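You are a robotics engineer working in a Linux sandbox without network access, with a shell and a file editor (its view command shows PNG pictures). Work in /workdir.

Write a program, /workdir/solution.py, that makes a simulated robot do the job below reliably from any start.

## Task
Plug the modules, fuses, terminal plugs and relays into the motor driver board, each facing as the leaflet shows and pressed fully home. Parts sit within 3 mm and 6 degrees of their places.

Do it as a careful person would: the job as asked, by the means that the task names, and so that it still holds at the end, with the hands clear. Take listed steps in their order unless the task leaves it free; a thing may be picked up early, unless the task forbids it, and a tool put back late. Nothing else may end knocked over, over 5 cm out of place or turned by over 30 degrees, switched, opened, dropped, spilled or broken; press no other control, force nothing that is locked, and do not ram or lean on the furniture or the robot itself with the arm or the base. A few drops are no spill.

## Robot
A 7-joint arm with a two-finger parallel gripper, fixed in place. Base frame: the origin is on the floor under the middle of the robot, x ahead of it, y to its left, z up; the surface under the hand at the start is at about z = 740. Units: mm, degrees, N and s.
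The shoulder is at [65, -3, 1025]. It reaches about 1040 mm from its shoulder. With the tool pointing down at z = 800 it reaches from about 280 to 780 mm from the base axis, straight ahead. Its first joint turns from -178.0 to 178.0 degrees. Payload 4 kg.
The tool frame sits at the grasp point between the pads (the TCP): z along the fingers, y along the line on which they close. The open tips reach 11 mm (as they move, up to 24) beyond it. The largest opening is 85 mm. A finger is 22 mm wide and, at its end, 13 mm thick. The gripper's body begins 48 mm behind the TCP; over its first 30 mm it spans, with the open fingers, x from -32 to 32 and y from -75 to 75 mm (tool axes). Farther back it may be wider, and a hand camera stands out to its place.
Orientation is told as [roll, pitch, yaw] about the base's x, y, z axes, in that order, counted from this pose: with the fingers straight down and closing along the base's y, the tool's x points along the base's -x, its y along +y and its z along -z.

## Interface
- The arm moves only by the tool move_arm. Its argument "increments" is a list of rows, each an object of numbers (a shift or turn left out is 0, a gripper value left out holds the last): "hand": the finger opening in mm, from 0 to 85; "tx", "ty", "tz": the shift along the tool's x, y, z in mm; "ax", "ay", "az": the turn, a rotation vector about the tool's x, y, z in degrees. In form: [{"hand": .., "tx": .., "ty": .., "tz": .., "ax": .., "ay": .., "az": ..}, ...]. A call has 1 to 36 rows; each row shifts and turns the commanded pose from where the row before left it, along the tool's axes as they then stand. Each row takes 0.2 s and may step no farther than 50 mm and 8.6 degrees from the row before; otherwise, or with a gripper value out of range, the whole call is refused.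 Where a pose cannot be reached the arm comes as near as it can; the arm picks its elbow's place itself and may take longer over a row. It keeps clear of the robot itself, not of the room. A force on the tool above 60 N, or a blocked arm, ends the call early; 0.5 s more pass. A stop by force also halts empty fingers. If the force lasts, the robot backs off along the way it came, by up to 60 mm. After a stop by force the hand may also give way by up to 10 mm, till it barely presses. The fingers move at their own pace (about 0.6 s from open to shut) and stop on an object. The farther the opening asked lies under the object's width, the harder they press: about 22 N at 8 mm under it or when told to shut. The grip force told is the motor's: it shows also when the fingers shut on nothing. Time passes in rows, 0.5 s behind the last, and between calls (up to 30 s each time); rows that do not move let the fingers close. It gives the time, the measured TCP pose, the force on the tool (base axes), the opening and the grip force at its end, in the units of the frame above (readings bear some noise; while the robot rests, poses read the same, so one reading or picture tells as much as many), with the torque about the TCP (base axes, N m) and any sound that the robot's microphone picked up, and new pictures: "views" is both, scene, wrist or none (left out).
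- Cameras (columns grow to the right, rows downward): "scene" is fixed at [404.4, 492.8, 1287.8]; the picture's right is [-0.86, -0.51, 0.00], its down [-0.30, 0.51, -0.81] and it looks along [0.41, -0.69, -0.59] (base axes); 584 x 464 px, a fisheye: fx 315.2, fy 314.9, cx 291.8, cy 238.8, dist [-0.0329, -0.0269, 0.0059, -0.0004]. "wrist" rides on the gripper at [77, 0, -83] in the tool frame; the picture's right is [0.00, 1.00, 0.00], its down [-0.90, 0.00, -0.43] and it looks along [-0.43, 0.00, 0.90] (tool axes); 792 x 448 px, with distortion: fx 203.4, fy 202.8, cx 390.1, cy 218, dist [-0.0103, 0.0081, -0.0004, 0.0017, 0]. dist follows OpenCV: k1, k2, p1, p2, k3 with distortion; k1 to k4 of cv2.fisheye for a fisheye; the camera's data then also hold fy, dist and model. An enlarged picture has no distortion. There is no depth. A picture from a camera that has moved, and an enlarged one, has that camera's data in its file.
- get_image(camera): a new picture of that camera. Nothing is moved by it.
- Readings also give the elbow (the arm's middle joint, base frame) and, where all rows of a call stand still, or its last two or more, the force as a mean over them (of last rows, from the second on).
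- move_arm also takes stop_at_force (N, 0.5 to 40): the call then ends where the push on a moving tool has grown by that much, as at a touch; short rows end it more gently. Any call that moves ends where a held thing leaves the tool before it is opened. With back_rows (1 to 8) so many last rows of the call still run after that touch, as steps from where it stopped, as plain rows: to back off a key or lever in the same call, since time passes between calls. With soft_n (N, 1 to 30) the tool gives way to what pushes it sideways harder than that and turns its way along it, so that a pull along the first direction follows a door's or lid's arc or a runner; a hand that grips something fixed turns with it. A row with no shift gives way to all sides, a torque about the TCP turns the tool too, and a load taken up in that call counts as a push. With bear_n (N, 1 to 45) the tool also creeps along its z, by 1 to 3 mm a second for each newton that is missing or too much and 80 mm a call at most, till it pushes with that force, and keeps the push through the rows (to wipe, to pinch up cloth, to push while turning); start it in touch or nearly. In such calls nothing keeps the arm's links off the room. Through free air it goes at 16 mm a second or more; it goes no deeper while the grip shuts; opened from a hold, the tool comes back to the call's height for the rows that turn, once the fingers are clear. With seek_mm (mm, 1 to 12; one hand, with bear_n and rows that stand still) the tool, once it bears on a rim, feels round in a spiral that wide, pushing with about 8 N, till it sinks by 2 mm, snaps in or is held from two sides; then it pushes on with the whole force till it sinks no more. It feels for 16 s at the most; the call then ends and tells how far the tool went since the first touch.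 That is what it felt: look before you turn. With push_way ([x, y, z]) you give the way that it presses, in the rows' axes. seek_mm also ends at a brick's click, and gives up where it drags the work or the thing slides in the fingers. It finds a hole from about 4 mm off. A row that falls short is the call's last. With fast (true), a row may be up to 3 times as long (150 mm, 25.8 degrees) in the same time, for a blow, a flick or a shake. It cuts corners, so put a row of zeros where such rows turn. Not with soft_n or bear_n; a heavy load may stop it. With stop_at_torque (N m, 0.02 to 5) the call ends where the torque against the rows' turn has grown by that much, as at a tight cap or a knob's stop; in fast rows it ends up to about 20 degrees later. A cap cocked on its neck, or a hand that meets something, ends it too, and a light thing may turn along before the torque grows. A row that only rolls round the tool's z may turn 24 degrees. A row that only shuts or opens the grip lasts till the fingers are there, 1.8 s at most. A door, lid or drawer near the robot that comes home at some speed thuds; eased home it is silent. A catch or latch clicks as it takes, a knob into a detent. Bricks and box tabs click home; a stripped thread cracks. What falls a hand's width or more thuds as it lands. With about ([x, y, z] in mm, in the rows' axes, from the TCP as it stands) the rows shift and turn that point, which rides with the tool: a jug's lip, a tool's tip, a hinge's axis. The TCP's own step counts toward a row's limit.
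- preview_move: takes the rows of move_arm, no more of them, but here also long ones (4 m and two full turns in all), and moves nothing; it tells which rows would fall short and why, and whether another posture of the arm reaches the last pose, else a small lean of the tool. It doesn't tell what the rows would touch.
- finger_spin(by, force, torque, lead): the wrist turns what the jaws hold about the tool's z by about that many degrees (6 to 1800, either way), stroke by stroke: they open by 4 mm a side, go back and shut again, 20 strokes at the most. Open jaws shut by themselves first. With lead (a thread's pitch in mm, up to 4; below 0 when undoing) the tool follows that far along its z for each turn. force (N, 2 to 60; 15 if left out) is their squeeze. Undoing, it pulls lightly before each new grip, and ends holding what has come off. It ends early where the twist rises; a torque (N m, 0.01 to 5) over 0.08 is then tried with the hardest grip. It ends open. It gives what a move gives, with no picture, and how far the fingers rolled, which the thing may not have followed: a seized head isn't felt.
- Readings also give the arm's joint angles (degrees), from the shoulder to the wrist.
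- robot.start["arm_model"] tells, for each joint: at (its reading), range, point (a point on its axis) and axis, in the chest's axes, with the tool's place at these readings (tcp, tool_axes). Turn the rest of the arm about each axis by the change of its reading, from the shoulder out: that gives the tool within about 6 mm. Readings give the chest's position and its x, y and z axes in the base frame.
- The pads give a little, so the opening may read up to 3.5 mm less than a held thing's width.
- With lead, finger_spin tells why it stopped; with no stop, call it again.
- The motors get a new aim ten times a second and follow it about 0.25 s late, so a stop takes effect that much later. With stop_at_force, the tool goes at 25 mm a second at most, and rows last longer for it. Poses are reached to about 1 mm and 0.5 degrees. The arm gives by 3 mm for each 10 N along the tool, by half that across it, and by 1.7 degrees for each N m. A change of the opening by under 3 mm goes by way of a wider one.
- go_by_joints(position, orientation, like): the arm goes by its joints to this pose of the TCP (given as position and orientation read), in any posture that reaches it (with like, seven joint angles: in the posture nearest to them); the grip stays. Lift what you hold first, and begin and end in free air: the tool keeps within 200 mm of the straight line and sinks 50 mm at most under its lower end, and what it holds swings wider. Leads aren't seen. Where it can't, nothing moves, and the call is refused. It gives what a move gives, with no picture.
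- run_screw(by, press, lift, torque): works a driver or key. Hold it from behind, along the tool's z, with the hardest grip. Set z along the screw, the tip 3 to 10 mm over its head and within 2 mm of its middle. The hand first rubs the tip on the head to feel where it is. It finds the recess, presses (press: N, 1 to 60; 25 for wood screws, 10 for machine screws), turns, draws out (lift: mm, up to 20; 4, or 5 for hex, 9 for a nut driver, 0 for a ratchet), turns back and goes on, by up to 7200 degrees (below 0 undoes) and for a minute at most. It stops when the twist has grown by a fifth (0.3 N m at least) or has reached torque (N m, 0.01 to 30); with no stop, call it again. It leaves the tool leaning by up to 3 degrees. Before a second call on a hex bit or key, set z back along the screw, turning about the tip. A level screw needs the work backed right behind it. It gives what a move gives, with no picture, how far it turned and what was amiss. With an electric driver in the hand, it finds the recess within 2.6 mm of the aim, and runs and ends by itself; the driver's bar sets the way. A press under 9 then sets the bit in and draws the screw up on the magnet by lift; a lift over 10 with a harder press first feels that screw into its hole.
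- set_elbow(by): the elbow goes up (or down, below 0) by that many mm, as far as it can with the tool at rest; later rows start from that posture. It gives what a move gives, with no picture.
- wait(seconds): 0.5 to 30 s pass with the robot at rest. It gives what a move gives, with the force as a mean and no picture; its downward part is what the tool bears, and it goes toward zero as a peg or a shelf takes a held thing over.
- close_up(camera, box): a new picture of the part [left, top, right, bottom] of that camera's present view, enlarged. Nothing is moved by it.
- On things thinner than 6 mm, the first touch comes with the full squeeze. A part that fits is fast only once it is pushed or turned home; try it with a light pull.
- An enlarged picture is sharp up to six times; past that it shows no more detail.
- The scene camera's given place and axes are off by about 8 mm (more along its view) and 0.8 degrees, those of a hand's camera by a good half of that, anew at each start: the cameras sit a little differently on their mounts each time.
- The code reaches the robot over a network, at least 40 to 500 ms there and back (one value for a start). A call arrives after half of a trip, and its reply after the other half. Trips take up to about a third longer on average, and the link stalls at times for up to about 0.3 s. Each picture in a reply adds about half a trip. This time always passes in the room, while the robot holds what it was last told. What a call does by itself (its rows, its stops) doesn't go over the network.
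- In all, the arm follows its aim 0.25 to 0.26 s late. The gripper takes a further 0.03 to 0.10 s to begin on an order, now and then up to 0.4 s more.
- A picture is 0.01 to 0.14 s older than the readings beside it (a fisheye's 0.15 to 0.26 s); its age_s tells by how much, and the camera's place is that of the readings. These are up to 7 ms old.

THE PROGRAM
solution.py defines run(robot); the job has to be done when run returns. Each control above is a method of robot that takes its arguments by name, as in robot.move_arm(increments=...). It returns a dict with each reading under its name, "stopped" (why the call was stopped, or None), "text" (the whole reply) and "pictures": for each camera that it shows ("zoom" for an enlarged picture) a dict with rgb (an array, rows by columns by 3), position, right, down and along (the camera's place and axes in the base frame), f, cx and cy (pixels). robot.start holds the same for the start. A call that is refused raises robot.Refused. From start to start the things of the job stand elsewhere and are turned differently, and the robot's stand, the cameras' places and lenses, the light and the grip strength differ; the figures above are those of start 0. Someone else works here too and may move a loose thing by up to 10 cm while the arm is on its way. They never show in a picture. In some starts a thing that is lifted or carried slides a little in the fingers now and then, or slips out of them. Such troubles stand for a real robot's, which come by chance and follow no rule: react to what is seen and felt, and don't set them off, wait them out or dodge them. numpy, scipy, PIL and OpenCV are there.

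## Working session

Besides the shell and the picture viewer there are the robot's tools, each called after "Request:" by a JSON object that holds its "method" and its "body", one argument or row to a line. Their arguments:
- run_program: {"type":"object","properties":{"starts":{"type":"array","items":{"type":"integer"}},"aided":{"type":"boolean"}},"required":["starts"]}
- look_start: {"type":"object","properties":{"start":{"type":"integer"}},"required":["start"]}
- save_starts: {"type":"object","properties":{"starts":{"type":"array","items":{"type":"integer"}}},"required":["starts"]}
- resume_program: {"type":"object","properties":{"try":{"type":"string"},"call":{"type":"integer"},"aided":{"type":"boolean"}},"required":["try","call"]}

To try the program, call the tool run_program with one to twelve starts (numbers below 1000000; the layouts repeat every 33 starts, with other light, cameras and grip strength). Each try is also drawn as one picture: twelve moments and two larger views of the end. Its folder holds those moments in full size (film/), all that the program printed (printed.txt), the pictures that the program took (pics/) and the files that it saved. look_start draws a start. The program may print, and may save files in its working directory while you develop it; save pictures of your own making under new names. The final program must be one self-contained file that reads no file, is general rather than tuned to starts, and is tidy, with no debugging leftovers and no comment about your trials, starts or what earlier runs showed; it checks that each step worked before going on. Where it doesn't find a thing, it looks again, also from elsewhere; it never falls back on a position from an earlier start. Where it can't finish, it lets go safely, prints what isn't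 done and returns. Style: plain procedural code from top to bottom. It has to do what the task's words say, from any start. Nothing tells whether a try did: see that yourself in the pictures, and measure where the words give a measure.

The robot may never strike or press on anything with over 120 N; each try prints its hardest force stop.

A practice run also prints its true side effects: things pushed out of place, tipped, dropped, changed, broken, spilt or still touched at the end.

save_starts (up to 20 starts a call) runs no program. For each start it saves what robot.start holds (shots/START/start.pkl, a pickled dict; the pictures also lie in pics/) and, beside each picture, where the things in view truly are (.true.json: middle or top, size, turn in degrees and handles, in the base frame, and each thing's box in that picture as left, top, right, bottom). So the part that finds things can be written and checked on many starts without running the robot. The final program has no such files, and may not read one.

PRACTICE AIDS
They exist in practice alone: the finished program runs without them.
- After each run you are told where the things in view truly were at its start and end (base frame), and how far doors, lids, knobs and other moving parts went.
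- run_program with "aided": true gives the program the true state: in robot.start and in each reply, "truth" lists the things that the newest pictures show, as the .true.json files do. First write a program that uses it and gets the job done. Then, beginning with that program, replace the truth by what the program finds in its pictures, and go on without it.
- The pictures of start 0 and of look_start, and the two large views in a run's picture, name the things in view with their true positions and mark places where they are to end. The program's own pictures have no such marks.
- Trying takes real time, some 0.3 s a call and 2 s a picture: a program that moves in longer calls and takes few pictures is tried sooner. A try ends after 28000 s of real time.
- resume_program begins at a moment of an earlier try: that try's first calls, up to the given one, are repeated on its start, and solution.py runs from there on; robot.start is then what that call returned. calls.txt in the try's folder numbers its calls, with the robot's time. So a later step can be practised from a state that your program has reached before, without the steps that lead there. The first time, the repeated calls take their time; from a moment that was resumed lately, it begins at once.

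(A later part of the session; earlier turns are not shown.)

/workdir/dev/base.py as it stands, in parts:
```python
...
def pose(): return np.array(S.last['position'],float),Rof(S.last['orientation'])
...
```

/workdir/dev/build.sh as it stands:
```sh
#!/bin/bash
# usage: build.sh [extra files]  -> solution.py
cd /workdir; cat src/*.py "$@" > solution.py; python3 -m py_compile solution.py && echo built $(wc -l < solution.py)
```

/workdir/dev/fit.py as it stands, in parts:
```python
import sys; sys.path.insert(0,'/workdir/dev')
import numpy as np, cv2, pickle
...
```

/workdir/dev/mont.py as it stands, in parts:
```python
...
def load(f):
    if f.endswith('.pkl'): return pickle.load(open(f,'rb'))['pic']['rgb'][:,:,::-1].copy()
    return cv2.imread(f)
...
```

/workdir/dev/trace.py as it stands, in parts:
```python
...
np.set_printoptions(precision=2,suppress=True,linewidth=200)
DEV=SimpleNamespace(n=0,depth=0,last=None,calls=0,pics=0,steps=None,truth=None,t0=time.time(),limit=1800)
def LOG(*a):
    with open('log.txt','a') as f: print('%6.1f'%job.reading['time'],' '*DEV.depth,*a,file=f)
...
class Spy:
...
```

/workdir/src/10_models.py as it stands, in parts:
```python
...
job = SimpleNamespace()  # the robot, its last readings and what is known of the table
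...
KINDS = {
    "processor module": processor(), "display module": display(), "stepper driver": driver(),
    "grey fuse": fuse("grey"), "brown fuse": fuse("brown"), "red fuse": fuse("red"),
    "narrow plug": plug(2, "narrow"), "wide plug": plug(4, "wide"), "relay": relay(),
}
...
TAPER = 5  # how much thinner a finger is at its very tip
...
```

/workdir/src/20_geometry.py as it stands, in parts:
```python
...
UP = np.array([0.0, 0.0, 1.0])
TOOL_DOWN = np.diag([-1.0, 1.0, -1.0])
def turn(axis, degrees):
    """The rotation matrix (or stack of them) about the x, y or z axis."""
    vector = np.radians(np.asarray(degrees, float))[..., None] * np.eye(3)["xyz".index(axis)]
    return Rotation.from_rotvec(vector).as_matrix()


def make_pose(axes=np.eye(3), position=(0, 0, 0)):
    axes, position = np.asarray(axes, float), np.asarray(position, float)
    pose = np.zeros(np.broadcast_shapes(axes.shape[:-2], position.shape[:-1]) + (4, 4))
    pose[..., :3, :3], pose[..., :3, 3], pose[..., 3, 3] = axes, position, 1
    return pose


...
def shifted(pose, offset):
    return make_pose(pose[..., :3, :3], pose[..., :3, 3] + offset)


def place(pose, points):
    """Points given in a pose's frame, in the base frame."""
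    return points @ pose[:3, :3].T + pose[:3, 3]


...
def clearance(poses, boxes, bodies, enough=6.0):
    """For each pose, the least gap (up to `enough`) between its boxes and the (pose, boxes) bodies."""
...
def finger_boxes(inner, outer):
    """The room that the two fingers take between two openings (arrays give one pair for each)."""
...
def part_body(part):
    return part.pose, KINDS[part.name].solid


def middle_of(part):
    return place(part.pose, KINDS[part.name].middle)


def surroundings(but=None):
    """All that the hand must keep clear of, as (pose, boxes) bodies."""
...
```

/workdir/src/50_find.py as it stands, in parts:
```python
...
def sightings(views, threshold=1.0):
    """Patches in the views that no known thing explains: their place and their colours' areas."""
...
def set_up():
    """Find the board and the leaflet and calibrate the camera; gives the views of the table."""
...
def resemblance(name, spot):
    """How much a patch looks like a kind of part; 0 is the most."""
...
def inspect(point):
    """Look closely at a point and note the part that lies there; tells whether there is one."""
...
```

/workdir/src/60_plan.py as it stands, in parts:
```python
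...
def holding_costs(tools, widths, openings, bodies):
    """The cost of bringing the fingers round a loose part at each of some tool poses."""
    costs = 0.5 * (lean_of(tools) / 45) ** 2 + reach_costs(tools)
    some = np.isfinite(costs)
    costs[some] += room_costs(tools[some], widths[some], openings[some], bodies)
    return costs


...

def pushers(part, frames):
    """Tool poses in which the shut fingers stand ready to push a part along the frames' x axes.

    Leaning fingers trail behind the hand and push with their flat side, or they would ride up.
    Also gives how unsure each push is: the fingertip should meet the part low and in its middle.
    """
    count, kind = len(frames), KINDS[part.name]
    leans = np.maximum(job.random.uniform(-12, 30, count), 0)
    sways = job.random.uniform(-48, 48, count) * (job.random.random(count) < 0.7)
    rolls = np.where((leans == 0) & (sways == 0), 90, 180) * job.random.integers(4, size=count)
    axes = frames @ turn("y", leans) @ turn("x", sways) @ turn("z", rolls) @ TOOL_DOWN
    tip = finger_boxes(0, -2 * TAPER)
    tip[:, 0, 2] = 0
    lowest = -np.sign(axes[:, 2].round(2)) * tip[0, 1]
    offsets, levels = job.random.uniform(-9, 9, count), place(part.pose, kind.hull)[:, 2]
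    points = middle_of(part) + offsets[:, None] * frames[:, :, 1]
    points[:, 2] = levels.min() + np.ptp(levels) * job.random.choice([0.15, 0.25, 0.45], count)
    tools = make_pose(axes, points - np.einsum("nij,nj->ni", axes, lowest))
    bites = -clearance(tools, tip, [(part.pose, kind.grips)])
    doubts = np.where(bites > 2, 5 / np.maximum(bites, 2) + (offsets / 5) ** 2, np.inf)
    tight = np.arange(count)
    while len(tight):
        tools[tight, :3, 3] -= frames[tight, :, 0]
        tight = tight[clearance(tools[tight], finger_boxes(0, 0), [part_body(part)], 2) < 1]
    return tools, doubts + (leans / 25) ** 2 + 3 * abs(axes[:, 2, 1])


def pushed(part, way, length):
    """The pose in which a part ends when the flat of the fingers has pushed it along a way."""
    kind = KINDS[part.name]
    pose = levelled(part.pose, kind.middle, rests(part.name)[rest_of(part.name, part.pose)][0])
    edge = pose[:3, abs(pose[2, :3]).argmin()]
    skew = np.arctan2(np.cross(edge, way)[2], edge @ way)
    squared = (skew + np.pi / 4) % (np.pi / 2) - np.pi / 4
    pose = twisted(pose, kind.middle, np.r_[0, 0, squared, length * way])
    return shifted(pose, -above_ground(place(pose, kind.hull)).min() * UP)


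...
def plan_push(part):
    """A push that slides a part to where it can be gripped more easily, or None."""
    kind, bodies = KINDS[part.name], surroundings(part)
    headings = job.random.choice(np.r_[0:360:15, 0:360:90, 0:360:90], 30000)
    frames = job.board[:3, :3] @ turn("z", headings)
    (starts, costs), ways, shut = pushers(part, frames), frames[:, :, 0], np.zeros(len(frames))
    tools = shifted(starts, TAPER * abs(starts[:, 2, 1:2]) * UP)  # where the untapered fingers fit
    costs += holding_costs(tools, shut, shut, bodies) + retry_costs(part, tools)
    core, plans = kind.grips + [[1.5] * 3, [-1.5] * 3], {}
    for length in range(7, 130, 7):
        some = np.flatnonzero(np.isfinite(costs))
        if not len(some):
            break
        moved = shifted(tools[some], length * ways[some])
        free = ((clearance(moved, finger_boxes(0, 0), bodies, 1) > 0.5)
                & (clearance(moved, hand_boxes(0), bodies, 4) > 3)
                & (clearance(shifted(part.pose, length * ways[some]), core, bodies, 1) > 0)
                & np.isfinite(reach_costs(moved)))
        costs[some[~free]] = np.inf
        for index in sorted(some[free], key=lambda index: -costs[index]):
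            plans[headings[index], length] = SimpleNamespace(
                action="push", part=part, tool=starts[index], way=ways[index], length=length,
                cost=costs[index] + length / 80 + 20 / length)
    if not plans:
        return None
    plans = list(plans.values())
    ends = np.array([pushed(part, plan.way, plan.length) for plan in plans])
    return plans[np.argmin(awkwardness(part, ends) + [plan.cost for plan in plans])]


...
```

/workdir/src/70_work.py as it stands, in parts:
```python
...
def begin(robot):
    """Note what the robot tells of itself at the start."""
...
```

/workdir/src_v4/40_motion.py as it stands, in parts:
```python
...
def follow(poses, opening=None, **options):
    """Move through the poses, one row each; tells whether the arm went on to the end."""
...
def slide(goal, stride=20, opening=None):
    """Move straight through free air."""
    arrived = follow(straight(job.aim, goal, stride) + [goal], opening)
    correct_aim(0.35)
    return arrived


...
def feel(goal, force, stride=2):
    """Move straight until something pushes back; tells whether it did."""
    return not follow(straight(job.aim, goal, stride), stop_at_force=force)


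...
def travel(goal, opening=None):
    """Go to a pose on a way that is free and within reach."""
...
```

View /workdir/runs/026_start16/film.png

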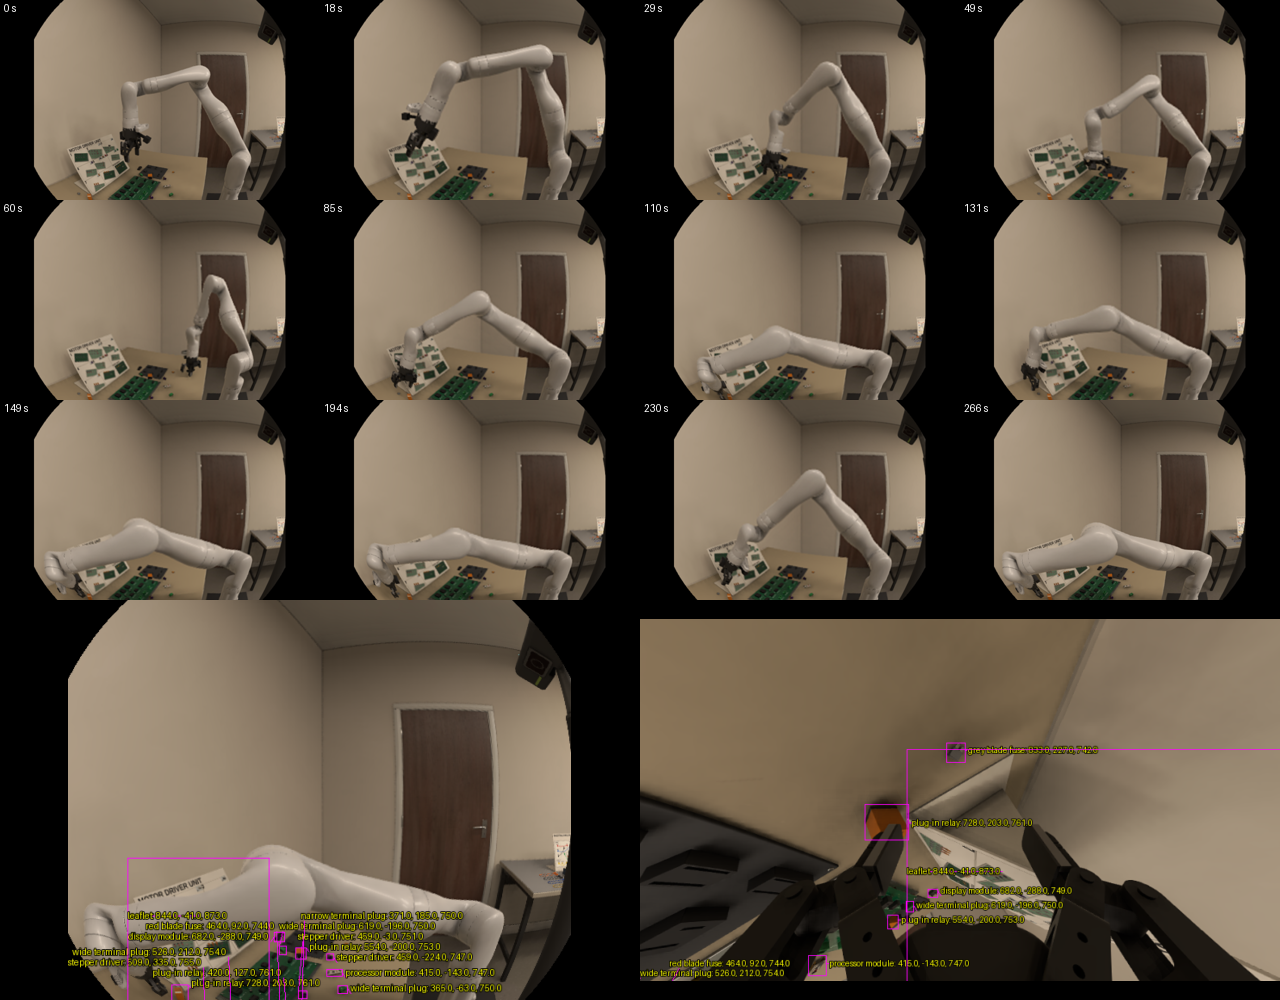

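```bash
cd /workdir; cat dev/t15.py; echo ------; cat dev/t16.py; echo -----; cat dev/t17.py; echo -----; cat dev/t19.py
```

```text
from lib import *
f='/workdir/runs/025_start16/plan14.pkl'
for k,x in pickle.load(open(f,'rb')).items(): setattr(job,k,x)
job.held=None
p=[p for p in job.loose if p.name=='grey fuse'][0]; p.tried=[]
for seed in range(3):
    job.random=np.random.default_rng(seed)
    q=plan_push(p); print(q.way,q.length,q.cost,q.tool[2,:3])
    F=make_pose(np.c_[q.way,np.cross(UP,q.way),UP],np.r_[middle_of(p)[:2],job.table])
    t=q.tool
    print(' tip corners',place(inverse(F)@t,corners(np.array(box(0,0,22,16,24,24))))[::2].round(1).tolist())
    print(' fuse',place(inverse(F)@p.pose,corners(KINDS[p.name].grips[0])).round(1).tolist())
------
from lib import *
import lib
f='/workdir/runs/025_start16/plan14.pkl'
for k,x in pickle.load(open(f,'rb')).items(): setattr(job,k,x)
job.held=None
p=[p for p in job.loose if p.name=='grey fuse'][0]; p.tried=[]
job.random=np.random.default_rng(0)
aw=lib.awkwardness
def spy(part,poses):
    r=aw(part,poses); pass
    plans=sys._getframe(1).f_locals['plans']
    for q,a in zip(plans,r): print(q.way[:2],q.length,'%.1f %.1f'%(q.cost,a),q.tool[2,:3])
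    return r
lib.awkwardness=spy
plan_push(p)
-----
from lib import *
import lib
f='/workdir/runs/025_start16/plan14.pkl'
for k,x in pickle.load(open(f,'rb')).items(): setattr(job,k,x)
job.held=None
p=[p for p in job.loose if p.name=='grey fuse'][0]; p.tried=[]
job.random=np.random.default_rng(0)
H=job.random.choice(np.r_[0:360:15],60000); frames=job.board[:3,:3]@turn('z',H)
st,c=pushers(p,frames); tools=shifted(st,TAPER*abs(st[:,2,1:2])*UP); sh=np.zeros(len(H))
r=np.isfinite(reach_costs(tools)); B=surroundings(p)
hand=clearance(tools,hand_boxes(0),B,20); fing=clearance(tools,finger_boxes(0,0),B,3); rc=np.isfinite(room_costs(tools,sh,sh,B))
for h in range(0,360,15):
    m=(H==h)&r; b=m&np.isfinite(c)
    if m.any(): print(frames[m][0,:2,0],m.sum(),b.sum(),'hand max %.1f'%hand[m].max(),'%.1f'%(hand[b].max() if b.any() else -99),'fing',(fing[b]>.35).sum(),'room',(rc&b).sum(), tools[m][hand[m].argmax()][2,:3])
-----
from lib import *
import re
seen={}
for d in sorted(glob.glob('/workdir/runs/0*/job.pkl')):
    s=int(re.search(r'start(\d+)',d).group(1)); j=pickle.load(open(d,'rb'))
    if j.get('leaflet') is not None: seen[s]=j
loadstate('025_start16',30); job.held=None; job.fitted=[]; job.todo=list(PLACES)
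rng=np.random.default_rng(int(sys.argv[1])); 
def lay(name,P):
    kind=KINDS[name]; R=rests(name); w=np.array([t for _,t in R])**2
    if 'fuse' not in name and rng.random()<.75:
        pose=make_pose(position=-kind.middle)
    else:
        down,_=R[rng.choice(len(R),p=w/w.sum())]; pose=levelled(make_pose(position=-kind.middle),kind.middle,down)
    pose=shifted(pose,-place(pose,kind.hull)[:,2].min()*UP)
    return SimpleNamespace(name=name,pose=make_pose(turn('z',rng.uniform(0,360)),[P[0],P[1],job.table])@pose,tried=[],lead=200,confirmed=False)
def grippable(p):
    o=grasps(p.name); return np.isfinite(holding_costs(p.pose@o.poses,o.widths,o.widths+4,surroundings(p)).min())
n=0; res=Counter(); REP=int(sys.argv[2])
for s,j in sorted(seen.items()):
    job.board,job.leaflet,job.table=j['board'],j['leaflet'],j['table']
    for t in truth(s):
        P=np.array(t['centre']); L=place(inverse(job.leaflet),P); r=np.hypot(P[0]-60,P[1])
        gap=np.hypot(max(abs(L[0])-210,0),max(-L[1],L[1]-193,0))
        if 'leaf' in t['name'] or (r<740 and gap>55) or P[2]-above_ground(P)>job.table+1: continue
        for k in range(REP):
            name=PLACES[rng.integers(15)][1]; p=lay(name,P); job.loose=[p]
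            if grippable(p): res['grip']+=1; continue
            out='dead'; hist=[]
            for step in range(4):
                q=plan_push(p)
                if q is None: out='nopush'; break
                p.pose=pushed(p,q.way,q.length); hist.append('L%d %s'%(q.length,q.tool[2,:2]))
                if grippable(p): out='push%d'%(step+1); break
            res[out]+=1; print(s,name,P[:2],'r %.0f gap %.0f'%(r,gap),out,hist,flush=True)
print({k:round(v/REP/len(seen),3) for k,v in res.items()})
```

```bash
cd /workdir; cat dev/x_push.py; grep -h RESULT runs/023*/log.txt | cut -c1-200; python3 - <<'E'
import json
for s in range(20):
    T=json.load(open(f'/workdir/shots/{s}/pics/000_scene.true.json'))['things']
    print(s,[(t['name'][:3],t['centre'],t.get('tilt')) for t in T if 'fuse' in t['name']])
E
```

```text
def lowest(axes):
    tips=corners(finger_boxes(0,0)).reshape(-1,3)@axes.T
    return tips[tips[:,2]<tips[:,2].min()+.5].mean(0)
def run(robot):
    DEV.t0=time.time(); begin(robot); job.robot=Spy(robot); set_up()
    pt=np.array([470,-30,job.table])
    for lean,quarter in ((0,0),(30,0),(-30,0),(30,90),(45,90),(15,90),(-30,90)):
        axes=turn('z',180)@turn('y',lean)@turn('z',quarter)@TOOL_DOWN; tool=make_pose(axes,pt-lowest(axes))
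        try: travel(shifted(tool,60*UP),0)
        except Setback: continue
        slide(shifted(tool,20*UP)); feel(shifted(tool,4*UP),3,4) or feel(shifted(tool,-9*UP),2.5,.7)
        LOG('TOUCH',lean,quarter,(job.tool-tool)[:3,3],job.reading['ft_force'],job.reading['opening']); slide(shifted(tool,60*UP))
    inspect(np.array([455,6,743.])); p=job.loose[-1]
    for head,lean,quarter,h in ((180,0,0,1.3),(0,0,90,1.3),(180,-30,0,1.3),(0,30,0,1.3),(180,-30,90,1.3),(0,30,90,1.3),(180,-30,90,0),(180,-15,90,1.0)):
        way=turn('z',head)[:,0]; axes=turn('z',head)@turn('y',-lean)@turn('z',quarter+180-head)@TOOL_DOWN
        tool=make_pose(axes,np.r_[middle_of(p)[:2],job.table+h]-lowest(axes))
        while clearance(tool[None],finger_boxes(0,0),[part_body(p)],2)[0]<1.5: tool=shifted(tool,-way)
        try: travel(shifted(tool,60*UP),0)
        except Setback: continue
        come_down(p,tool,.5); F=[]
        for k in range(4): feel(shifted(job.aim,6*way),6,3); F.append('%s z%.1f'%(np.round(job.reading['ft_force']),job.tool[2,3]-tool[2,3]))
        slide(shifted(job.tool,UP-2*way),2); slide(shifted(job.tool,55*UP),10)
        job.loose=[]; m=middle_of(p)
        if not inspect(m+10*way): break
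        p=job.loose[-1]; LOG('PUSHED',head,lean,quarter,h,'z.way %.2f'%(axes[:,2]@way),'moved',(middle_of(p)-m).round(1),*F)
0 [('red', [673.0, 368.0, 746.0], 87), ('bro', [455.0, 6.0, 742.0], 87), ('gre', [468.0, 241.0, 742.0], 87)]
1 [('red', [429.0, 515.0, 742.0], 87), ('bro', [705.0, -249.0, 742.0], 87), ('gre', [640.0, 410.0, 746.0], 87)]
2 [('red', [546.0, 318.0, 746.0], 87), ('bro', [667.0, -187.0, 742.0], 87), ('gre', [744.0, 301.0, 742.0], 87)]
3 [('red', [473.0, 236.0, 744.0], 68), ('bro', [644.0, -185.0, 745.0], 86), ('gre', [684.0, 152.0, 742.0], 87)]
4 [('red', [429.0, 372.0, 742.0], 87), ('bro', [590.0, -45.0, 746.0], 87), ('gre', [593.0, 440.0, 746.0], 87)]
5 [('red', [364.0, 276.0, 742.0], 87), ('bro', [476.0, -260.0, 745.0], 95), ('gre', [421.0, 90.0, 742.0], 87)]
6 [('red', [435.0, 327.0, 742.0], 87), ('bro', [404.0, -20.0, 742.0], 87), ('gre', [596.0, 466.0, 746.0], 87)]
7 [('red', [748.0, 241.0, 742.0], 87), ('bro', [499.0, -359.0, 746.0], 87), ('gre', [365.0, -16.0, 742.0], 87)]
8 [('red', [682.0, 265.0, 746.0], 87), ('bro', [741.0, -315.0, 742.0], 87), ('gre', [591.0, 264.0, 746.0], 87)]
9 [('red', [388.0, 505.0, 742.0], 87), ('bro', [694.0, -35.0, 742.0], 87), ('gre', [663.0, 308.0, 742.0], 87)]
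10 [('red', [378.0, 231.0, 742.0], 87), ('bro', [485.0, -135.0, 746.0], 90)]
11 [('red', [581.0, 370.0, 746.0], 87), ('bro', [459.0, -300.0, 742.0], 87), ('gre', [659.0, 172.0, 751.0], 114)]
12 [('red', [744.0, 371.0, 742.0], 87), ('bro', [649.0, -309.0, 742.0], 87), ('gre', [535.0, 245.0, 744.0], 68)]
13 [('red', [427.0, 370.0, 742.0], 87), ('bro', [541.0, -302.0, 742.0], 87), ('gre', [439.0, 258.0, 742.0], 87)]
14 [('red', [701.0, 223.0, 746.0], 105), ('bro', [476.0, 16.0, 742.0], 87), ('gre', [386.0, 133.0, 742.0], 87)]
15 [('red', [684.0, 266.0, 742.0], 87), ('bro', [429.0, -333.0, 742.0], 87), ('gre', [722.0, 193.0, 742.0], 87)]
16 [('red', [464.0, 92.0, 744.0], 98), ('bro', [427.0, -331.0, 742.0], 87), ('gre', [826.0, 221.0, 742.0], 87)]
17 [('red', [401.0, 255.0, 742.0], 87), ('bro', [700.0, -124.0, 746.0], 87), ('gre', [588.0, 407.0, 746.0], 87)]
18 [('red', [765.0, 162.0, 745.0], 98), ('bro', [648.0, -178.0, 746.0], 87), ('gre', [697.0, 349.0, 746.0], 87)]
19 [('red', [765.0, 211.0, 742.0], 87), ('bro', [470.0, -162.0, 742.0], 87), ('gre', [721.0, 236.0, 742.0], 87)]
```

```bash
cd /workdir; cat > dev/x_push2.py <<'E'
def trial_pose(p,head,lean,sway,roll,offset=0):
    frame=turn('z',head); axes=frame@turn('y',lean)@turn('x',sway)@turn('z',roll)@TOOL_DOWN
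    tip=finger_boxes(0,-2*TAPER); tip[:,0,2]=0
    lowest=-np.sign(axes[2].round(2))*tip[0,1]
    tool=make_pose(axes,np.r_[middle_of(p)[:2],job.table+.5]+offset*frame[:,1]-axes@lowest)
    while clearance(tool[None],finger_boxes(0,0),[part_body(p)],3)[0]<2.5: tool=shifted(tool,-frame[:,0])
    return tool
def run(robot):
    DEV.t0=time.time(); begin(robot); job.robot=Spy(robot)
    try:
        views=set_up()
        spots=[s for s in sightings(views) if resemblance('red fuse',s)>-1.5]
        inspect(max(spots,key=lambda s:resemblance('red fuse',s)).point); p=job.loose[-1]; home=middle_of(p)
        for rep in range(3):
          for lean,sway,roll,rest in ((0,35,0,0),(0,35,0,.7),(20,0,90,0),(35,0,90,0),(20,25,0,0),(0,45,0,0),(-20,0,0,0),(15,30,90,0)):
            options=[]
            for head in job.random.uniform(0,360,24):
                for sg in (1,-1):
                    for half in (0,180):
                        tool=trial_pose(p,head,lean,sg*sway,roll+half); way=turn('z',head)[:,0]
                        c=holding_costs(shifted(np.array([tool,shifted(tool,30*way)]),6*UP),np.zeros(2),np.zeros(2),surroundings(p)).sum()
                        if np.isfinite(c): options.append((c+np.linalg.norm(middle_of(p)+25*way-home)/8,tool,way))
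            if not options: LOG('RESULT none',lean,sway,roll); continue
            _,tool,way=min(options,key=lambda o:o[0])
            try: travel(shifted(tool,60*UP),0)
            except Setback: continue
            slide(shifted(tool,20*UP)); feel(shifted(tool,4*UP),3,4) or feel(shifted(tool,-3*UP),2,.7)
            dz=job.tool[2,3]-tool[2,3]; f0=job.reading['ft_force']
            if rest: follow([shifted(job.aim,rest*UP)]*2)
            F=[]; s0=job.tool
            for k in range(3): feel(shifted(job.aim,10*way),8,3); F.append('%s z%.1f'%(np.round(job.reading['ft_force']),job.tool[2,3]-tool[2,3]))
            L=(job.tool-s0)[:3,3]@way
            slide(shifted(job.tool,UP-2*way),2); slide(shifted(job.tool,55*UP),10)
            job.loose=[]; m=middle_of(p); rel=p.pose[:3,:3].T@way
            if not (inspect(m+12*way) or inspect(m+25*way)): break
            p=job.loose[-1]; LOG('RESULT lean',lean,'sway',sway,'roll',roll,'rest',rest,'dir %.0f'%np.degrees(np.arctan2(rel[0],rel[2])),'touch %.1f'%dz,f0,'L %.0f along %.1f aside %.1f'%(L,(middle_of(p)-m)@way,(middle_of(p)-m)@np.cross(UP,way)),*F)
    except Exception: LOG(traceback.format_exc())
E
dev/build.sh dev/trace.py dev/x_push2.py
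```

```text
built 2552
```

Request:
{"method": "run_program", "body": {
  "starts": [13,6]
}}

```text
start 13: the program ran to its end; ended at 779 s after 392 calls; force stops 0; side effects: none; picture: runs/027_start13/film.png
truly, at the start (base frame, mm): plug-in relay middle [333.0, 233.0, 761.0], turned 169.0 degrees; plug-in relay middle [588.0, 267.0, 765.0], turned -83.0 degrees; plug-in relay middle [452.0, -187.0, 761.0], turned -158.0 degrees; stepper driver middle [692.0, 314.0, 751.0], turned 135.0 degrees; stepper driver middle [808.0, 369.0, 751.0], turned 91.0 degrees; stepper driver middle [714.0, -32.0, 751.0], turned 75.0 degrees; wide terminal plug middle [403.0, 83.0, 750.0], turned 75.0 degrees; wide terminal plug middle [391.0, -45.0, 750.0], turned 7.0 degrees; wide terminal plug middle [550.0, -204.0, 754.0], turned -146.0 degrees; display module middle [604.0, -257.0, 754.0], turned 55.0 degrees; processor module middle [405.0, 5.0, 747.0], turned -164.0 degrees; narrow terminal plug middle [366.0, 69.0, 750.0], turned -95.0 degrees; red blade fuse middle [427.0, 370.0, 742.0], turned -8.0 degrees; brown blade fuse middle [541.0, -302.0, 742.0], turned 73.0 degrees; grey blade fuse middle [439.0, 258.0, 742.0], turned 159.0 degrees; leaflet middle [859.0, 49.0, 873.0], turned -86.0 degrees
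truly, at the end (base frame, mm): plug-in relay middle [333.0, 233.0, 761.0], turned 169.0 degrees; plug-in relay middle [588.0, 267.0, 765.0], turned -83.0 degrees; plug-in relay middle [452.0, -187.0, 761.0], turned -158.0 degrees; stepper driver middle [692.0, 314.0, 751.0], turned 135.0 degrees; stepper driver middle [714.0, -32.0, 751.0], turned 75.0 degrees; wide terminal plug middle [403.0, 83.0, 750.0], turned 75.0 degrees; wide terminal plug middle [391.0, -45.0, 750.0], turned 7.0 degrees; wide terminal plug middle [550.0, -204.0, 754.0], turned -146.0 degrees; display module middle [604.0, -257.0, 754.0], turned 55.0 degrees; processor module middle [405.0, 5.0, 747.0], turned -164.0 degrees; narrow terminal plug middle [366.0, 69.0, 750.0], turned -95.0 degrees; red blade fuse middle [438.0, 374.0, 742.0], turned 82.0 degrees; brown blade fuse middle [541.0, -302.0, 742.0], turned 73.0 degrees; grey blade fuse middle [439.0, 258.0, 742.0], turned 159.0 degrees

start 6: the program ran to its end; ended at 859 s after 393 calls; force stops 0; side effects: none; picture: runs/027_start6/film.png
truly, at the start (base frame, mm): plug-in relay middle [490.0, 481.0, 765.0], turned 43.0 degrees; plug-in relay middle [382.0, 161.0, 761.0], turned 133.0 degrees; plug-in relay middle [369.0, 88.0, 761.0], turned 4.0 degrees; stepper driver middle [518.0, 420.0, 755.0], turned -168.0 degrees; stepper driver middle [383.0, 428.0, 751.0], turned 155.0 degrees; wide terminal plug middle [392.0, 229.0, 750.0], turned 79.0 degrees; wide terminal plug middle [640.0, -276.0, 750.0], turned 64.0 degrees; wide terminal plug middle [304.0, -115.0, 750.0], turned 32.0 degrees; display module middle [554.0, -241.0, 749.0], turned -82.0 degrees; processor module middle [768.0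, 394.0, 747.0], turned 85.0 degrees; narrow terminal plug middle [588.0, 423.0, 749.0], turned 45.0 degrees; red blade fuse middle [435.0, 327.0, 742.0], turned 21.0 degrees; brown blade fuse middle [404.0, -20.0, 742.0], turned -36.0 degrees; grey blade fuse middle [596.0, 466.0, 746.0], turned 33.0 degrees
truly, at the end (base frame, mm): plug-in relay middle [490.0, 481.0, 765.0], turned 43.0 degrees; plug-in relay middle [382.0, 161.0, 761.0], turned 133.0 degrees; plug-in relay middle [369.0, 88.0, 761.0], turned 4.0 degrees; stepper driver middle [518.0, 420.0, 755.0], turned -168.0 degrees; stepper driver middle [383.0, 428.0, 751.0], turned 155.0 degrees; wide terminal plug middle [392.0, 229.0, 750.0], turned 79.0 degrees; wide terminal plug middle [304.0, -115.0, 750.0], turned 32.0 degrees; display module middle [554.0, -241.0, 749.0], turned -82.0 degrees; processor module middle [768.0, 394.0, 747.0], turned 85.0 degrees; narrow terminal plug middle [588.0, 423.0, 749.0], turned 45.0 degrees; red blade fuse middle [419.0, 338.0, 742.0], turned -27.0 degrees; brown blade fuse middle [404.0, -20.0, 742.0], turned -36.0 degrees; grey blade fuse middle [596.0, 466.0, 746.0], turned 33.0 degrees
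```

```bash
cd /workdir; grep -h RESULT runs/027*/log.txt | cut -c9-200 | sed 's/  */ /g' | sort -k2,9 -s; grep -c Traceback runs/027*/log.txt
```

```text
RESULT lean -20 sway 0 roll 0 rest 0 dir -83 touch -0.5 [-0.4, -0.1, 1.0] L 30 along 16.3 aside -0.9 [1. 0. 2.] z-0.5 [ 2. -1. 2.] z0.1 [ 2. -1. 5.] z0.7
RESULT lean -20 sway 0 roll 0 rest 0 dir 7 touch -0.6 [1.3, 0.3, 0.2] L 29 along 17.2 aside 1.1 [ 0. 0. -0.] z-0.2 [-1. 2. 2.] z0.1 [-0. 3. 4.] z0.6
RESULT lean -20 sway 0 roll 0 rest 0 dir -133 touch -0.5 [-0.2, -0.1, 0.1] L 30 along 20.1 aside 0.0 [ 0. -0. 2.] z-0.1 [ 0. -1. 2.] z0.1 [ 2. -2. 4.] z0.4
RESULT lean -20 sway 0 roll 0 rest 0 dir 30 touch -0.4 [-0.1, 0.1, 0.1] L 29 along 19.1 aside 0.1 [-1. 0. 2.] z-0.1 [-1. 1. 3.] z0.2 [-1. 4. 4.] z0.8
RESULT lean -20 sway 0 roll 0 rest 0 dir 147 touch -0.5 [1.0, 1.2, -0.6] L 29 along 18.2 aside 1.0 [ 0. -0. 1.] z-0.2 [-1. -0. 2.] z0.1 [-2. -0. 5.] z0.2
RESULT lean -20 sway 0 roll 0 rest 0 dir -1 touch -0.5 [-0.3, -0.4, 0.3] L 28 along 15.3 aside -0.3 [-0. 0. 1.] z-0.2 [0. 3. 2.] z0.4 [1. 3. 3.] z1.1
RESULT lean 0 sway 35 roll 0 rest 0 dir 92 touch -0.5 [0.8, 0.1, 0.7] L 31 along 26.5 aside 0.7 [-1. 0. 0.] z-0.6 [-1. -1. 0.] z-0.4 [-0. 1. 0.] z0.2
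RESULT lean 0 sway 35 roll 0 rest 0 dir -108 touch -0.7 [-0.5, -0.2, 0.8] L 30 along 24.9 aside 3.0 [-0. -2. 2.] z-0.5 [0. 1. 1.] z-0.5 [-1. -1. 1.] z-0.5
RESULT lean 0 sway 35 roll 0 rest 0 dir 36 touch -0.4 [-0.2, -0.6, 0.7] L 29 along 24.8 aside 2.0 [1. 1. 0.] z-0.3 [0. 0. 1.] z-0.2 [-1. 0. 0.] z-0.3
RESULT lean 0 sway 35 roll 0 rest 0 dir -41 touch -0.3 [0.1, 0.1, 0.8] L 30 along 25.1 aside -1.3 [-0. -0. 0.] z-0.1 [1. 0. 0.] z-0.3 [-1. 0. 1.] z-0.3
RESULT lean 0 sway 35 roll 0 rest 0 dir 4 touch -0.3 [0.2, -0.1, 1.2] L 30 along 24.2 aside -4.3 [-0. 0. 0.] z-0.2 [-0. 0. 0.] z-0.2 [ 1. -0. -1.] z-0.3
RESULT lean 0 sway 35 roll 0 rest 0 dir -76 touch -0.4 [-0.9, -0.6, 1.1] L 30 along 25.8 aside 0.6 [-1. 0. 0.] z-0.4 [ 1. -1. 1.] z-0.2 [-1. -1. 1.] z-0.2
RESULT lean 0 sway 35 roll 0 rest 0.7 dir -44 touch 3.5 [0.0, -1.0, 0.0] L 30 along 1.7 aside 0.1 [-1. 0. 1.] z4.5 [-0. -0. -1.] z4.1 [-1. -0. 2.] z4.4
RESULT lean 0 sway 35 roll 0 rest 0.7 dir -94 touch -0.7 [-0.1, -0.9, 1.5] L 30 along 26.6 aside 0.1 [-0. 0. -1.] z0.6 [-1. 0. 1.] z-0.3 [0. 0. 1.] z-0.2
RESULT lean 0 sway 35 roll 0 rest 0.7 dir 87 touch -0.5 [-0.2, -0.4, 1.8] L 30 along 27.2 aside 1.3 [-0. 1. 0.] z0.5 [0. 0. 0.] z0.9 [0. 1. 0.] z0.6
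RESULT lean 0 sway 35 roll 0 rest 0.7 dir 22 touch 3.4 [-0.1, -0.6, 0.6] L 30 along 0.7 aside -0.5 [ 0. -1. -0.] z3.8 [ 0. -1. -0.] z4.2 [1. 0. 0.] z4.9
RESULT lean 0 sway 35 roll 0 rest 0.7 dir -147 touch -0.4 [0.1, 0.1, 0.6] L 30 along 23.7 aside -3.1 [0. 0. 0.] z-0.0 [-0. 0. -0.] z0.4 [-0. -1. -1.] z0.6
RESULT lean 0 sway 35 roll 0 rest 0.7 dir -59 touch -0.4 [0.2, 0.5, 0.7] L 30 along 25.1 aside 0.7 [ 1. -0. -0.] z0.2 [-0. 0. 0.] z0.3 [0. 0. 0.] z-0.0
RESULT lean 15 sway 30 roll 90 rest 0 dir -69 touch -1.0 [-0.2, -0.5, 0.1] L 30 along 22.1 aside 1.9 [ 1. -0. 2.] z-0.7 [-0. -1. 1.] z-0.2 [ 2. -1. 3.] z1.0
RESULT lean 15 sway 30 roll 90 rest 0 dir 175 touch -0.6 [0.2, 0.0, 0.9] L 30 along 25.1 aside 0.6 [0. 1. 0.] z-0.1 [0. 1. 0.] z-0.4 [0. 0. 0.] z0.1
RESULT lean 15 sway 30 roll 90 rest 0 dir 22 touch -0.9 [1.1, 0.0, 1.5] L 30 along 18.3 aside -0.9 [-0. -1. 1.] z-0.8 [-1. -0. 2.] z-0.4 [-1. 0. 2.] z-0.1
RESULT lean 15 sway 30 roll 90 rest 0 dir -143 touch -0.8 [-0.6, -0.1, 0.2] L 30 along 22.3 aside -5.9 [ 1. -0. -0.] z-0.7 [-0. 0. 0.] z-0.1 [-0. -1. 0.] z-0.0
RESULT lean 15 sway 30 roll 90 rest 0 dir -95 touch -0.6 [0.4, 0.0, 0.7] L 30 along 25.4 aside -0.1 [-0. 0. -0.] z-0.4 [-0. 1. 0.] z-0.5 [0. 0. 0.] z-0.4
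RESULT lean 15 sway 30 roll 90 rest 0 dir -112 touch -0.6 [0.5, -0.4, 0.7] L 31 along 24.2 aside 1.9 [ 0. -0. 3.] z-0.1 [ 1. -1. 3.] z-0.1 [-0. 0. -0.] z-0.6
RESULT lean 20 sway 0 roll 90 rest 0 dir 111 touch 1.9 [-1.3, 0.5, 1.1] L 28 along 2.4 aside -0.1 [1. 0. 2.] z3.9 [ 2. -1. 4.] z3.9 [ 2. -1. 4.] z3.9
RESULT lean 20 sway 0 roll 90 rest 0 dir -92 touch -0.9 [-0.5, -0.7, -0.3] L 30 along 24.1 aside 2.7 [-0. -0. 1.] z-0.6 [0. 0. 0.] z-0.8 [0. 0. 0.] z-0.3
RESULT lean 20 sway 0 roll 90 rest 0 dir -65 touch -0.9 [0.2, 0.0, 0.7] L 30 along 24.8 aside -0.5 [-1. -0. -0.] z0.6 [0. 0. 0.] z-0.5 [ 0. 0. -1.] z0.4
RESULT lean 20 sway 0 roll 90 rest 0 dir -100 touch 3.4 [0.2, 0.1, -0.1] L 30 along 1.7 aside -0.6 [1. 1. 1.] z4.3 [-0. -0. 0.] z4.5 [1. 0. 1.] z4.6
RESULT lean 20 sway 0 roll 90 rest 0 dir -54 touch -0.7 [-0.2, 0.9, 1.0] L 30 along 23.1 aside 1.1 [-0. 0. 0.] z-0.6 [0. 0. 1.] z-0.3 [ 0. 0. -0.] z-0.1
RESULT lean 20 sway 0 roll 90 rest 0 dir -91 touch -0.8 [0.7, -0.5, 1.6] L 29 along 23.4 aside 2.4 [ 0. -0. 0.] z-0.4 [ 0. 0. -0.] z0.3 [0. 0. 1.] z0.5
RESULT lean 20 sway 25 roll 0 rest 0 dir -44 touch -0.7 [-0.3, 0.4, 0.3] L 30 along 27.6 aside -1.5 [ 0. -1. -1.] z-0.3 [-0. 0. -0.] z-0.2 [-0. -1. 1.] z-0.3
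RESULT lean 20 sway 25 roll 0 rest 0 dir -166 touch -0.9 [-0.8, 0.3, 0.7] L 29 along 24.6 aside -1.2 [-1. -1. 0.] z-0.7 [-1. -1. 0.] z-0.7 [-0. 0. -0.] z-0.2
RESULT lean 20 sway 25 roll 0 rest 0 dir 30 touch -0.6 [0.7, -0.7, 0.7] L 29 along 24.4 aside 5.1 [-1. -1. -0.] z-0.7 [-1. 0. 0.] z-0.5 [1. 2. 2.] z0.4
RESULT lean 20 sway 25 roll 0 rest 0 dir -99 touch -0.6 [-0.1, -0.3, 0.9] L 30 along 24.5 aside -4.4 [ 0. -1. 0.] z-0.5 [-0. 0. 1.] z-0.6 [ 0. 1. -1.] z0.4
RESULT lean 20 sway 25 roll 0 rest 0 dir -22 touch -0.6 [0.1, 0.0, 0.3] L 30 along 23.6 aside 9.1 [ 1. -0. -1.] z-0.4 [ 0. -1. -0.] z-0.7 [-1. 0. -0.] z-0.7
RESULT lean 20 sway 25 roll 0 rest 0 dir -139 touch -0.5 [0.7, 0.9, 0.3] L 29 along 25.3 aside -1.6 [1. 0. 0.] z-0.4 [1. 1. 0.] z-0.1 [ 1. -0. -0.] z0.4
RESULT lean 35 sway 0 roll 90 rest 0 dir -111 touch -0.1 [0.0, -0.2, -0.3] L 27 along 18.3 aside -4.4 [ 0. -0. 1.] z1.0 [ 1. -2. 3.] z1.3 [ 2. -1. 3.] z1.1
RESULT lean 35 sway 0 roll 90 rest 0 dir 11 touch -0.3 [0.4, 0.4, 0.4] L 28 along 21.7 aside 8.4 [ 0. -0. -1.] z-0.4 [-0. 0. -1.] z-0.4 [1. 2. 3.] z1.2
RESULT lean 35 sway 0 roll 90 rest 0 dir -135 touch -0.4 [0.1, 0.2, 0.8] L 30 along 24.3 aside 2.2 [0. 0. 2.] z0.5 [-0. 0. 1.] z-0.2 [-1. -2. 1.] z-0.6
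RESULT lean 35 sway 0 roll 90 rest 0 dir 116 touch 3.3 [-0.1, 0.5, 1.3] L 28 along 2.8 aside -0.4 [ 0. -1. 2.] z4.0 [ 1. -2. 4.] z4.3 [ 1. -2. 3.] z4.2
RESULT lean 35 sway 0 roll 90 rest 0 dir 142 touch -0.4 [-0.5, 0.1, 0.3] L 29 along 24.4 aside 0.5 [-1. -1. 0.] z-0.5 [ 0. -1. 1.] z-0.4 [0. 0. 2.] z-0.3
RESULT lean 35 sway 0 roll 90 rest 0 dir 56 touch -0.4 [0.6, -0.1, 0.6] L 22 along 17.0 aside 0.7 [1. 0. 0.] z0.6 [2. 2. 4.] z1.1 [ 2. -0. 3.] z2.1
RESULT none 0 45 0
RESULT none 0 45 0
RESULT none 0 45 0
RESULT none 0 45 0
RESULT none 0 45 0
RESULT none 0 45 0
runs/027_start13/log.txt:0
runs/027_start6/log.txt:0
```

```bash
cd /workdir; cp -r src src_v5; cat dev/ed.py; python3 - <<'E'
import sys; sys.path.insert(0,'/workdir/dev')
p='/workdir/src/60_plan.py'; s=open(p).read()
a=s.index('def pushers('); b=s.index('def pushed(')
s=s[:a]+'''def pushers(part, frames):
    """Tool poses in which the shut fingers stand ready to push a part along the frames' x axes.

    Also gives how unsure each push is. The fingertip should meet the part low and in its middle,
    and the more the fingers overhang it, the sooner they ride up on it.
    """
    count, kind = len(frames), KINDS[part.name]
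    leans = job.random.uniform(-15, 35, count) * (job.random.random(count) < 0.8)
    sways = job.random.uniform(-45, 45, count) * (job.random.random(count) < 0.7)
    quarters = job.random.integers(4, size=count)
    axes = frames @ turn("y", leans) @ turn("x", sways) @ turn("z", 90 * quarters) @ TOOL_DOWN
    tip = finger_boxes(0, -2 * TAPER)
    tip[:, 0, 2] = 0
    lowest = -np.sign(axes[:, 2].round(2)) * tip[0, 1]
    offsets, levels = job.random.uniform(-9, 9, count), place(part.pose, kind.hull)[:, 2]
    points = middle_of(part) + offsets[:, None] * frames[:, :, 1]
    points[:, 2] = levels.min() + (np.ptp(levels) - 5) * job.random.choice([0, 0.25, 0.5], count)
    tools = make_pose(axes, points - np.einsum("nij,nj->ni", axes, lowest))
    bites = -clearance(tools, tip, [(part.pose, kind.grips)])
    doubts = np.where(bites > 2.5, 5 / np.maximum(bites, 2) + (offsets / 4) ** 2, np.inf)
    tight = np.arange(count)
    while len(tight):
        tools[tight, :3, 3] -= frames[tight, :, 0]
        tight = tight[clearance(tools[tight], finger_boxes(0, 0), [part_body(part)], 2) < 1.5]
    overhangs = np.where(leans < 0, 3, 1 + quarters % 2 / 2) * leans
    return tools, doubts + (overhangs / 25) ** 2 + 2 * abs(np.sin(np.radians(sways)))


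'''+s[b:]
s=s.replace('''    tools = shifted(starts, TAPER * abs(starts[:, 2, 1:2]) * UP)  # where the untapered fingers fit
''','''    tools = shifted(starts, (1 + TAPER * abs(starts[:, 2, 1:2])) * UP)  # just off the ground
''')
open(p,'w').write(s)
p='/workdir/dev/trace.py'; s=open(p).read(); s=s.replace('limit=1800','limit=3300'); open(p,'w').write(s)
E
export OMP_NUM_THREADS=1; time python3 dev/t15.py; python3 dev/t16.py | sort -k5 -n | head -20
```

```text
def sub(f,a,b,n=1):
    f='/workdir/'+f; s=open(f).read(); assert s.count(a)==n,(f,a,s.count(a)); open(f,'w').write(s.replace(a,b))
def cut(f,a,b,new):
    f='/workdir/'+f; s=open(f).read(); i=s.index(a); j=s.index(b,i) if b else len(s); open(f,'w').write(s[:i]+new+s[j:])
[-0.87  0.5   0.  ] 84 6.855915489729693 [ 0.    0.47 -0.88]
 tip corners [[-20.1, 11.3, -0.2], [-34.2, 11.3, 7.3], [-20.1, -10.7, -0.2], [-34.2, -10.7, 7.3]]
 fuse [[-9.7, 1.6, 4.0], [-4.1, 12.5, 4.6], [-9.6, 1.7, -0.0], [-4.0, 12.7, 0.6], [6.9, -7.0, 4.0], [12.5, 3.9, 4.6], [7.0, -6.8, -0.0], [12.6, 4.1, 0.6]]
[-0.87  0.5   0.  ] 84 6.879627087119583 [ 0.    0.47 -0.88]
 tip corners [[-20.1, 11.0, -0.2], [-34.3, 11.0, 7.3], [-20.1, -11.0, -0.2], [-34.3, -11.0, 7.3]]
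 fuse [[-9.7, 1.6, 4.0], [-4.1, 12.5, 4.6], [-9.6, 1.7, -0.0], [-4.0, 12.7, 0.6], [6.9, -7.0, 4.0], [12.5, 3.9, 4.6], [7.0, -6.8, -0.0], [12.6, 4.1, 0.6]]
[-0.87  0.5   0.  ] 126 7.362640018338496 [-0.08 -0.46 -0.88]
 tip corners [[-33.3, -22.0, 9.0], [-19.2, -22.0, 1.6], [-34.3, -0.1, 7.2], [-20.1, -0.1, -0.2]]
 fuse [[-9.7, 1.6, 4.0], [-4.1, 12.5, 4.6], [-9.6, 1.7, -0.0], [-4.0, 12.7, 0.6], [6.9, -7.0, 4.0], [12.5, 3.9, 4.6], [7.0, -6.8, -0.0], [12.6, 4.1, 0.6]]
[-0.71  0.71] 119 8.5 2.1 [ 0.11  0.42 -0.9 ]
[-0.71  0.71] 126 8.6 2.1 [ 0.11  0.42 -0.9 ]
[-0.97  0.26] 119 8.8 2.1 [ 0.15 -0.56 -0.81]
[-0.71  0.71] 105 8.4 2.2 [ 0.11  0.42 -0.9 ]
[-0.71  0.71] 112 8.5 2.2 [ 0.11  0.42 -0.9 ]
[-0.97  0.26] 105 8.6 2.2 [ 0.15 -0.56 -0.81]
[-0.97  0.26] 112 8.7 2.2 [ 0.15 -0.56 -0.81]
[-0.97  0.26] 126 8.9 2.2 [ 0.15 -0.56 -0.81]
[-0.71  0.71] 91 8.3 2.3 [ 0.11  0.42 -0.9 ]
[-0.71  0.71] 98 8.3 2.3 [ 0.11  0.42 -0.9 ]
[-0.97  0.26] 98 8.6 2.3 [ 0.15 -0.56 -0.81]
[-0.71  0.71] 77 8.1 2.4 [ 0.11  0.42 -0.9 ]
[-0.71  0.71] 84 8.2 2.4 [ 0.11  0.42 -0.9 ]
[-0.71  0.71] 70 8.1 2.5 [ 0.11  0.42 -0.9 ]
[-0.71  0.71] 63 8.0 2.6 [ 0.11  0.42 -0.9 ]
[-0.97  0.26] 91 8.5 2.6 [ 0.15 -0.56 -0.81]
[-0.97  0.26] 84 8.4 2.7 [ 0.15 -0.56 -0.81]
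[-0.71  0.71] 56 8.0 2.9 [ 0.11  0.42 -0.9 ]
[ 0.97 -0.26] 14 6.4 32.1 [-0.   -0.25 -0.97]
[-0.87  0.5 ] 28 6.6 28.7 [ 0.    0.47 -0.88]
real	0m44.362s
user	0m41.122s
sys	0m2.316s
```

```bash
cd /workdir; dev/build.sh dev/trace.py
```

```text
built 2516
```

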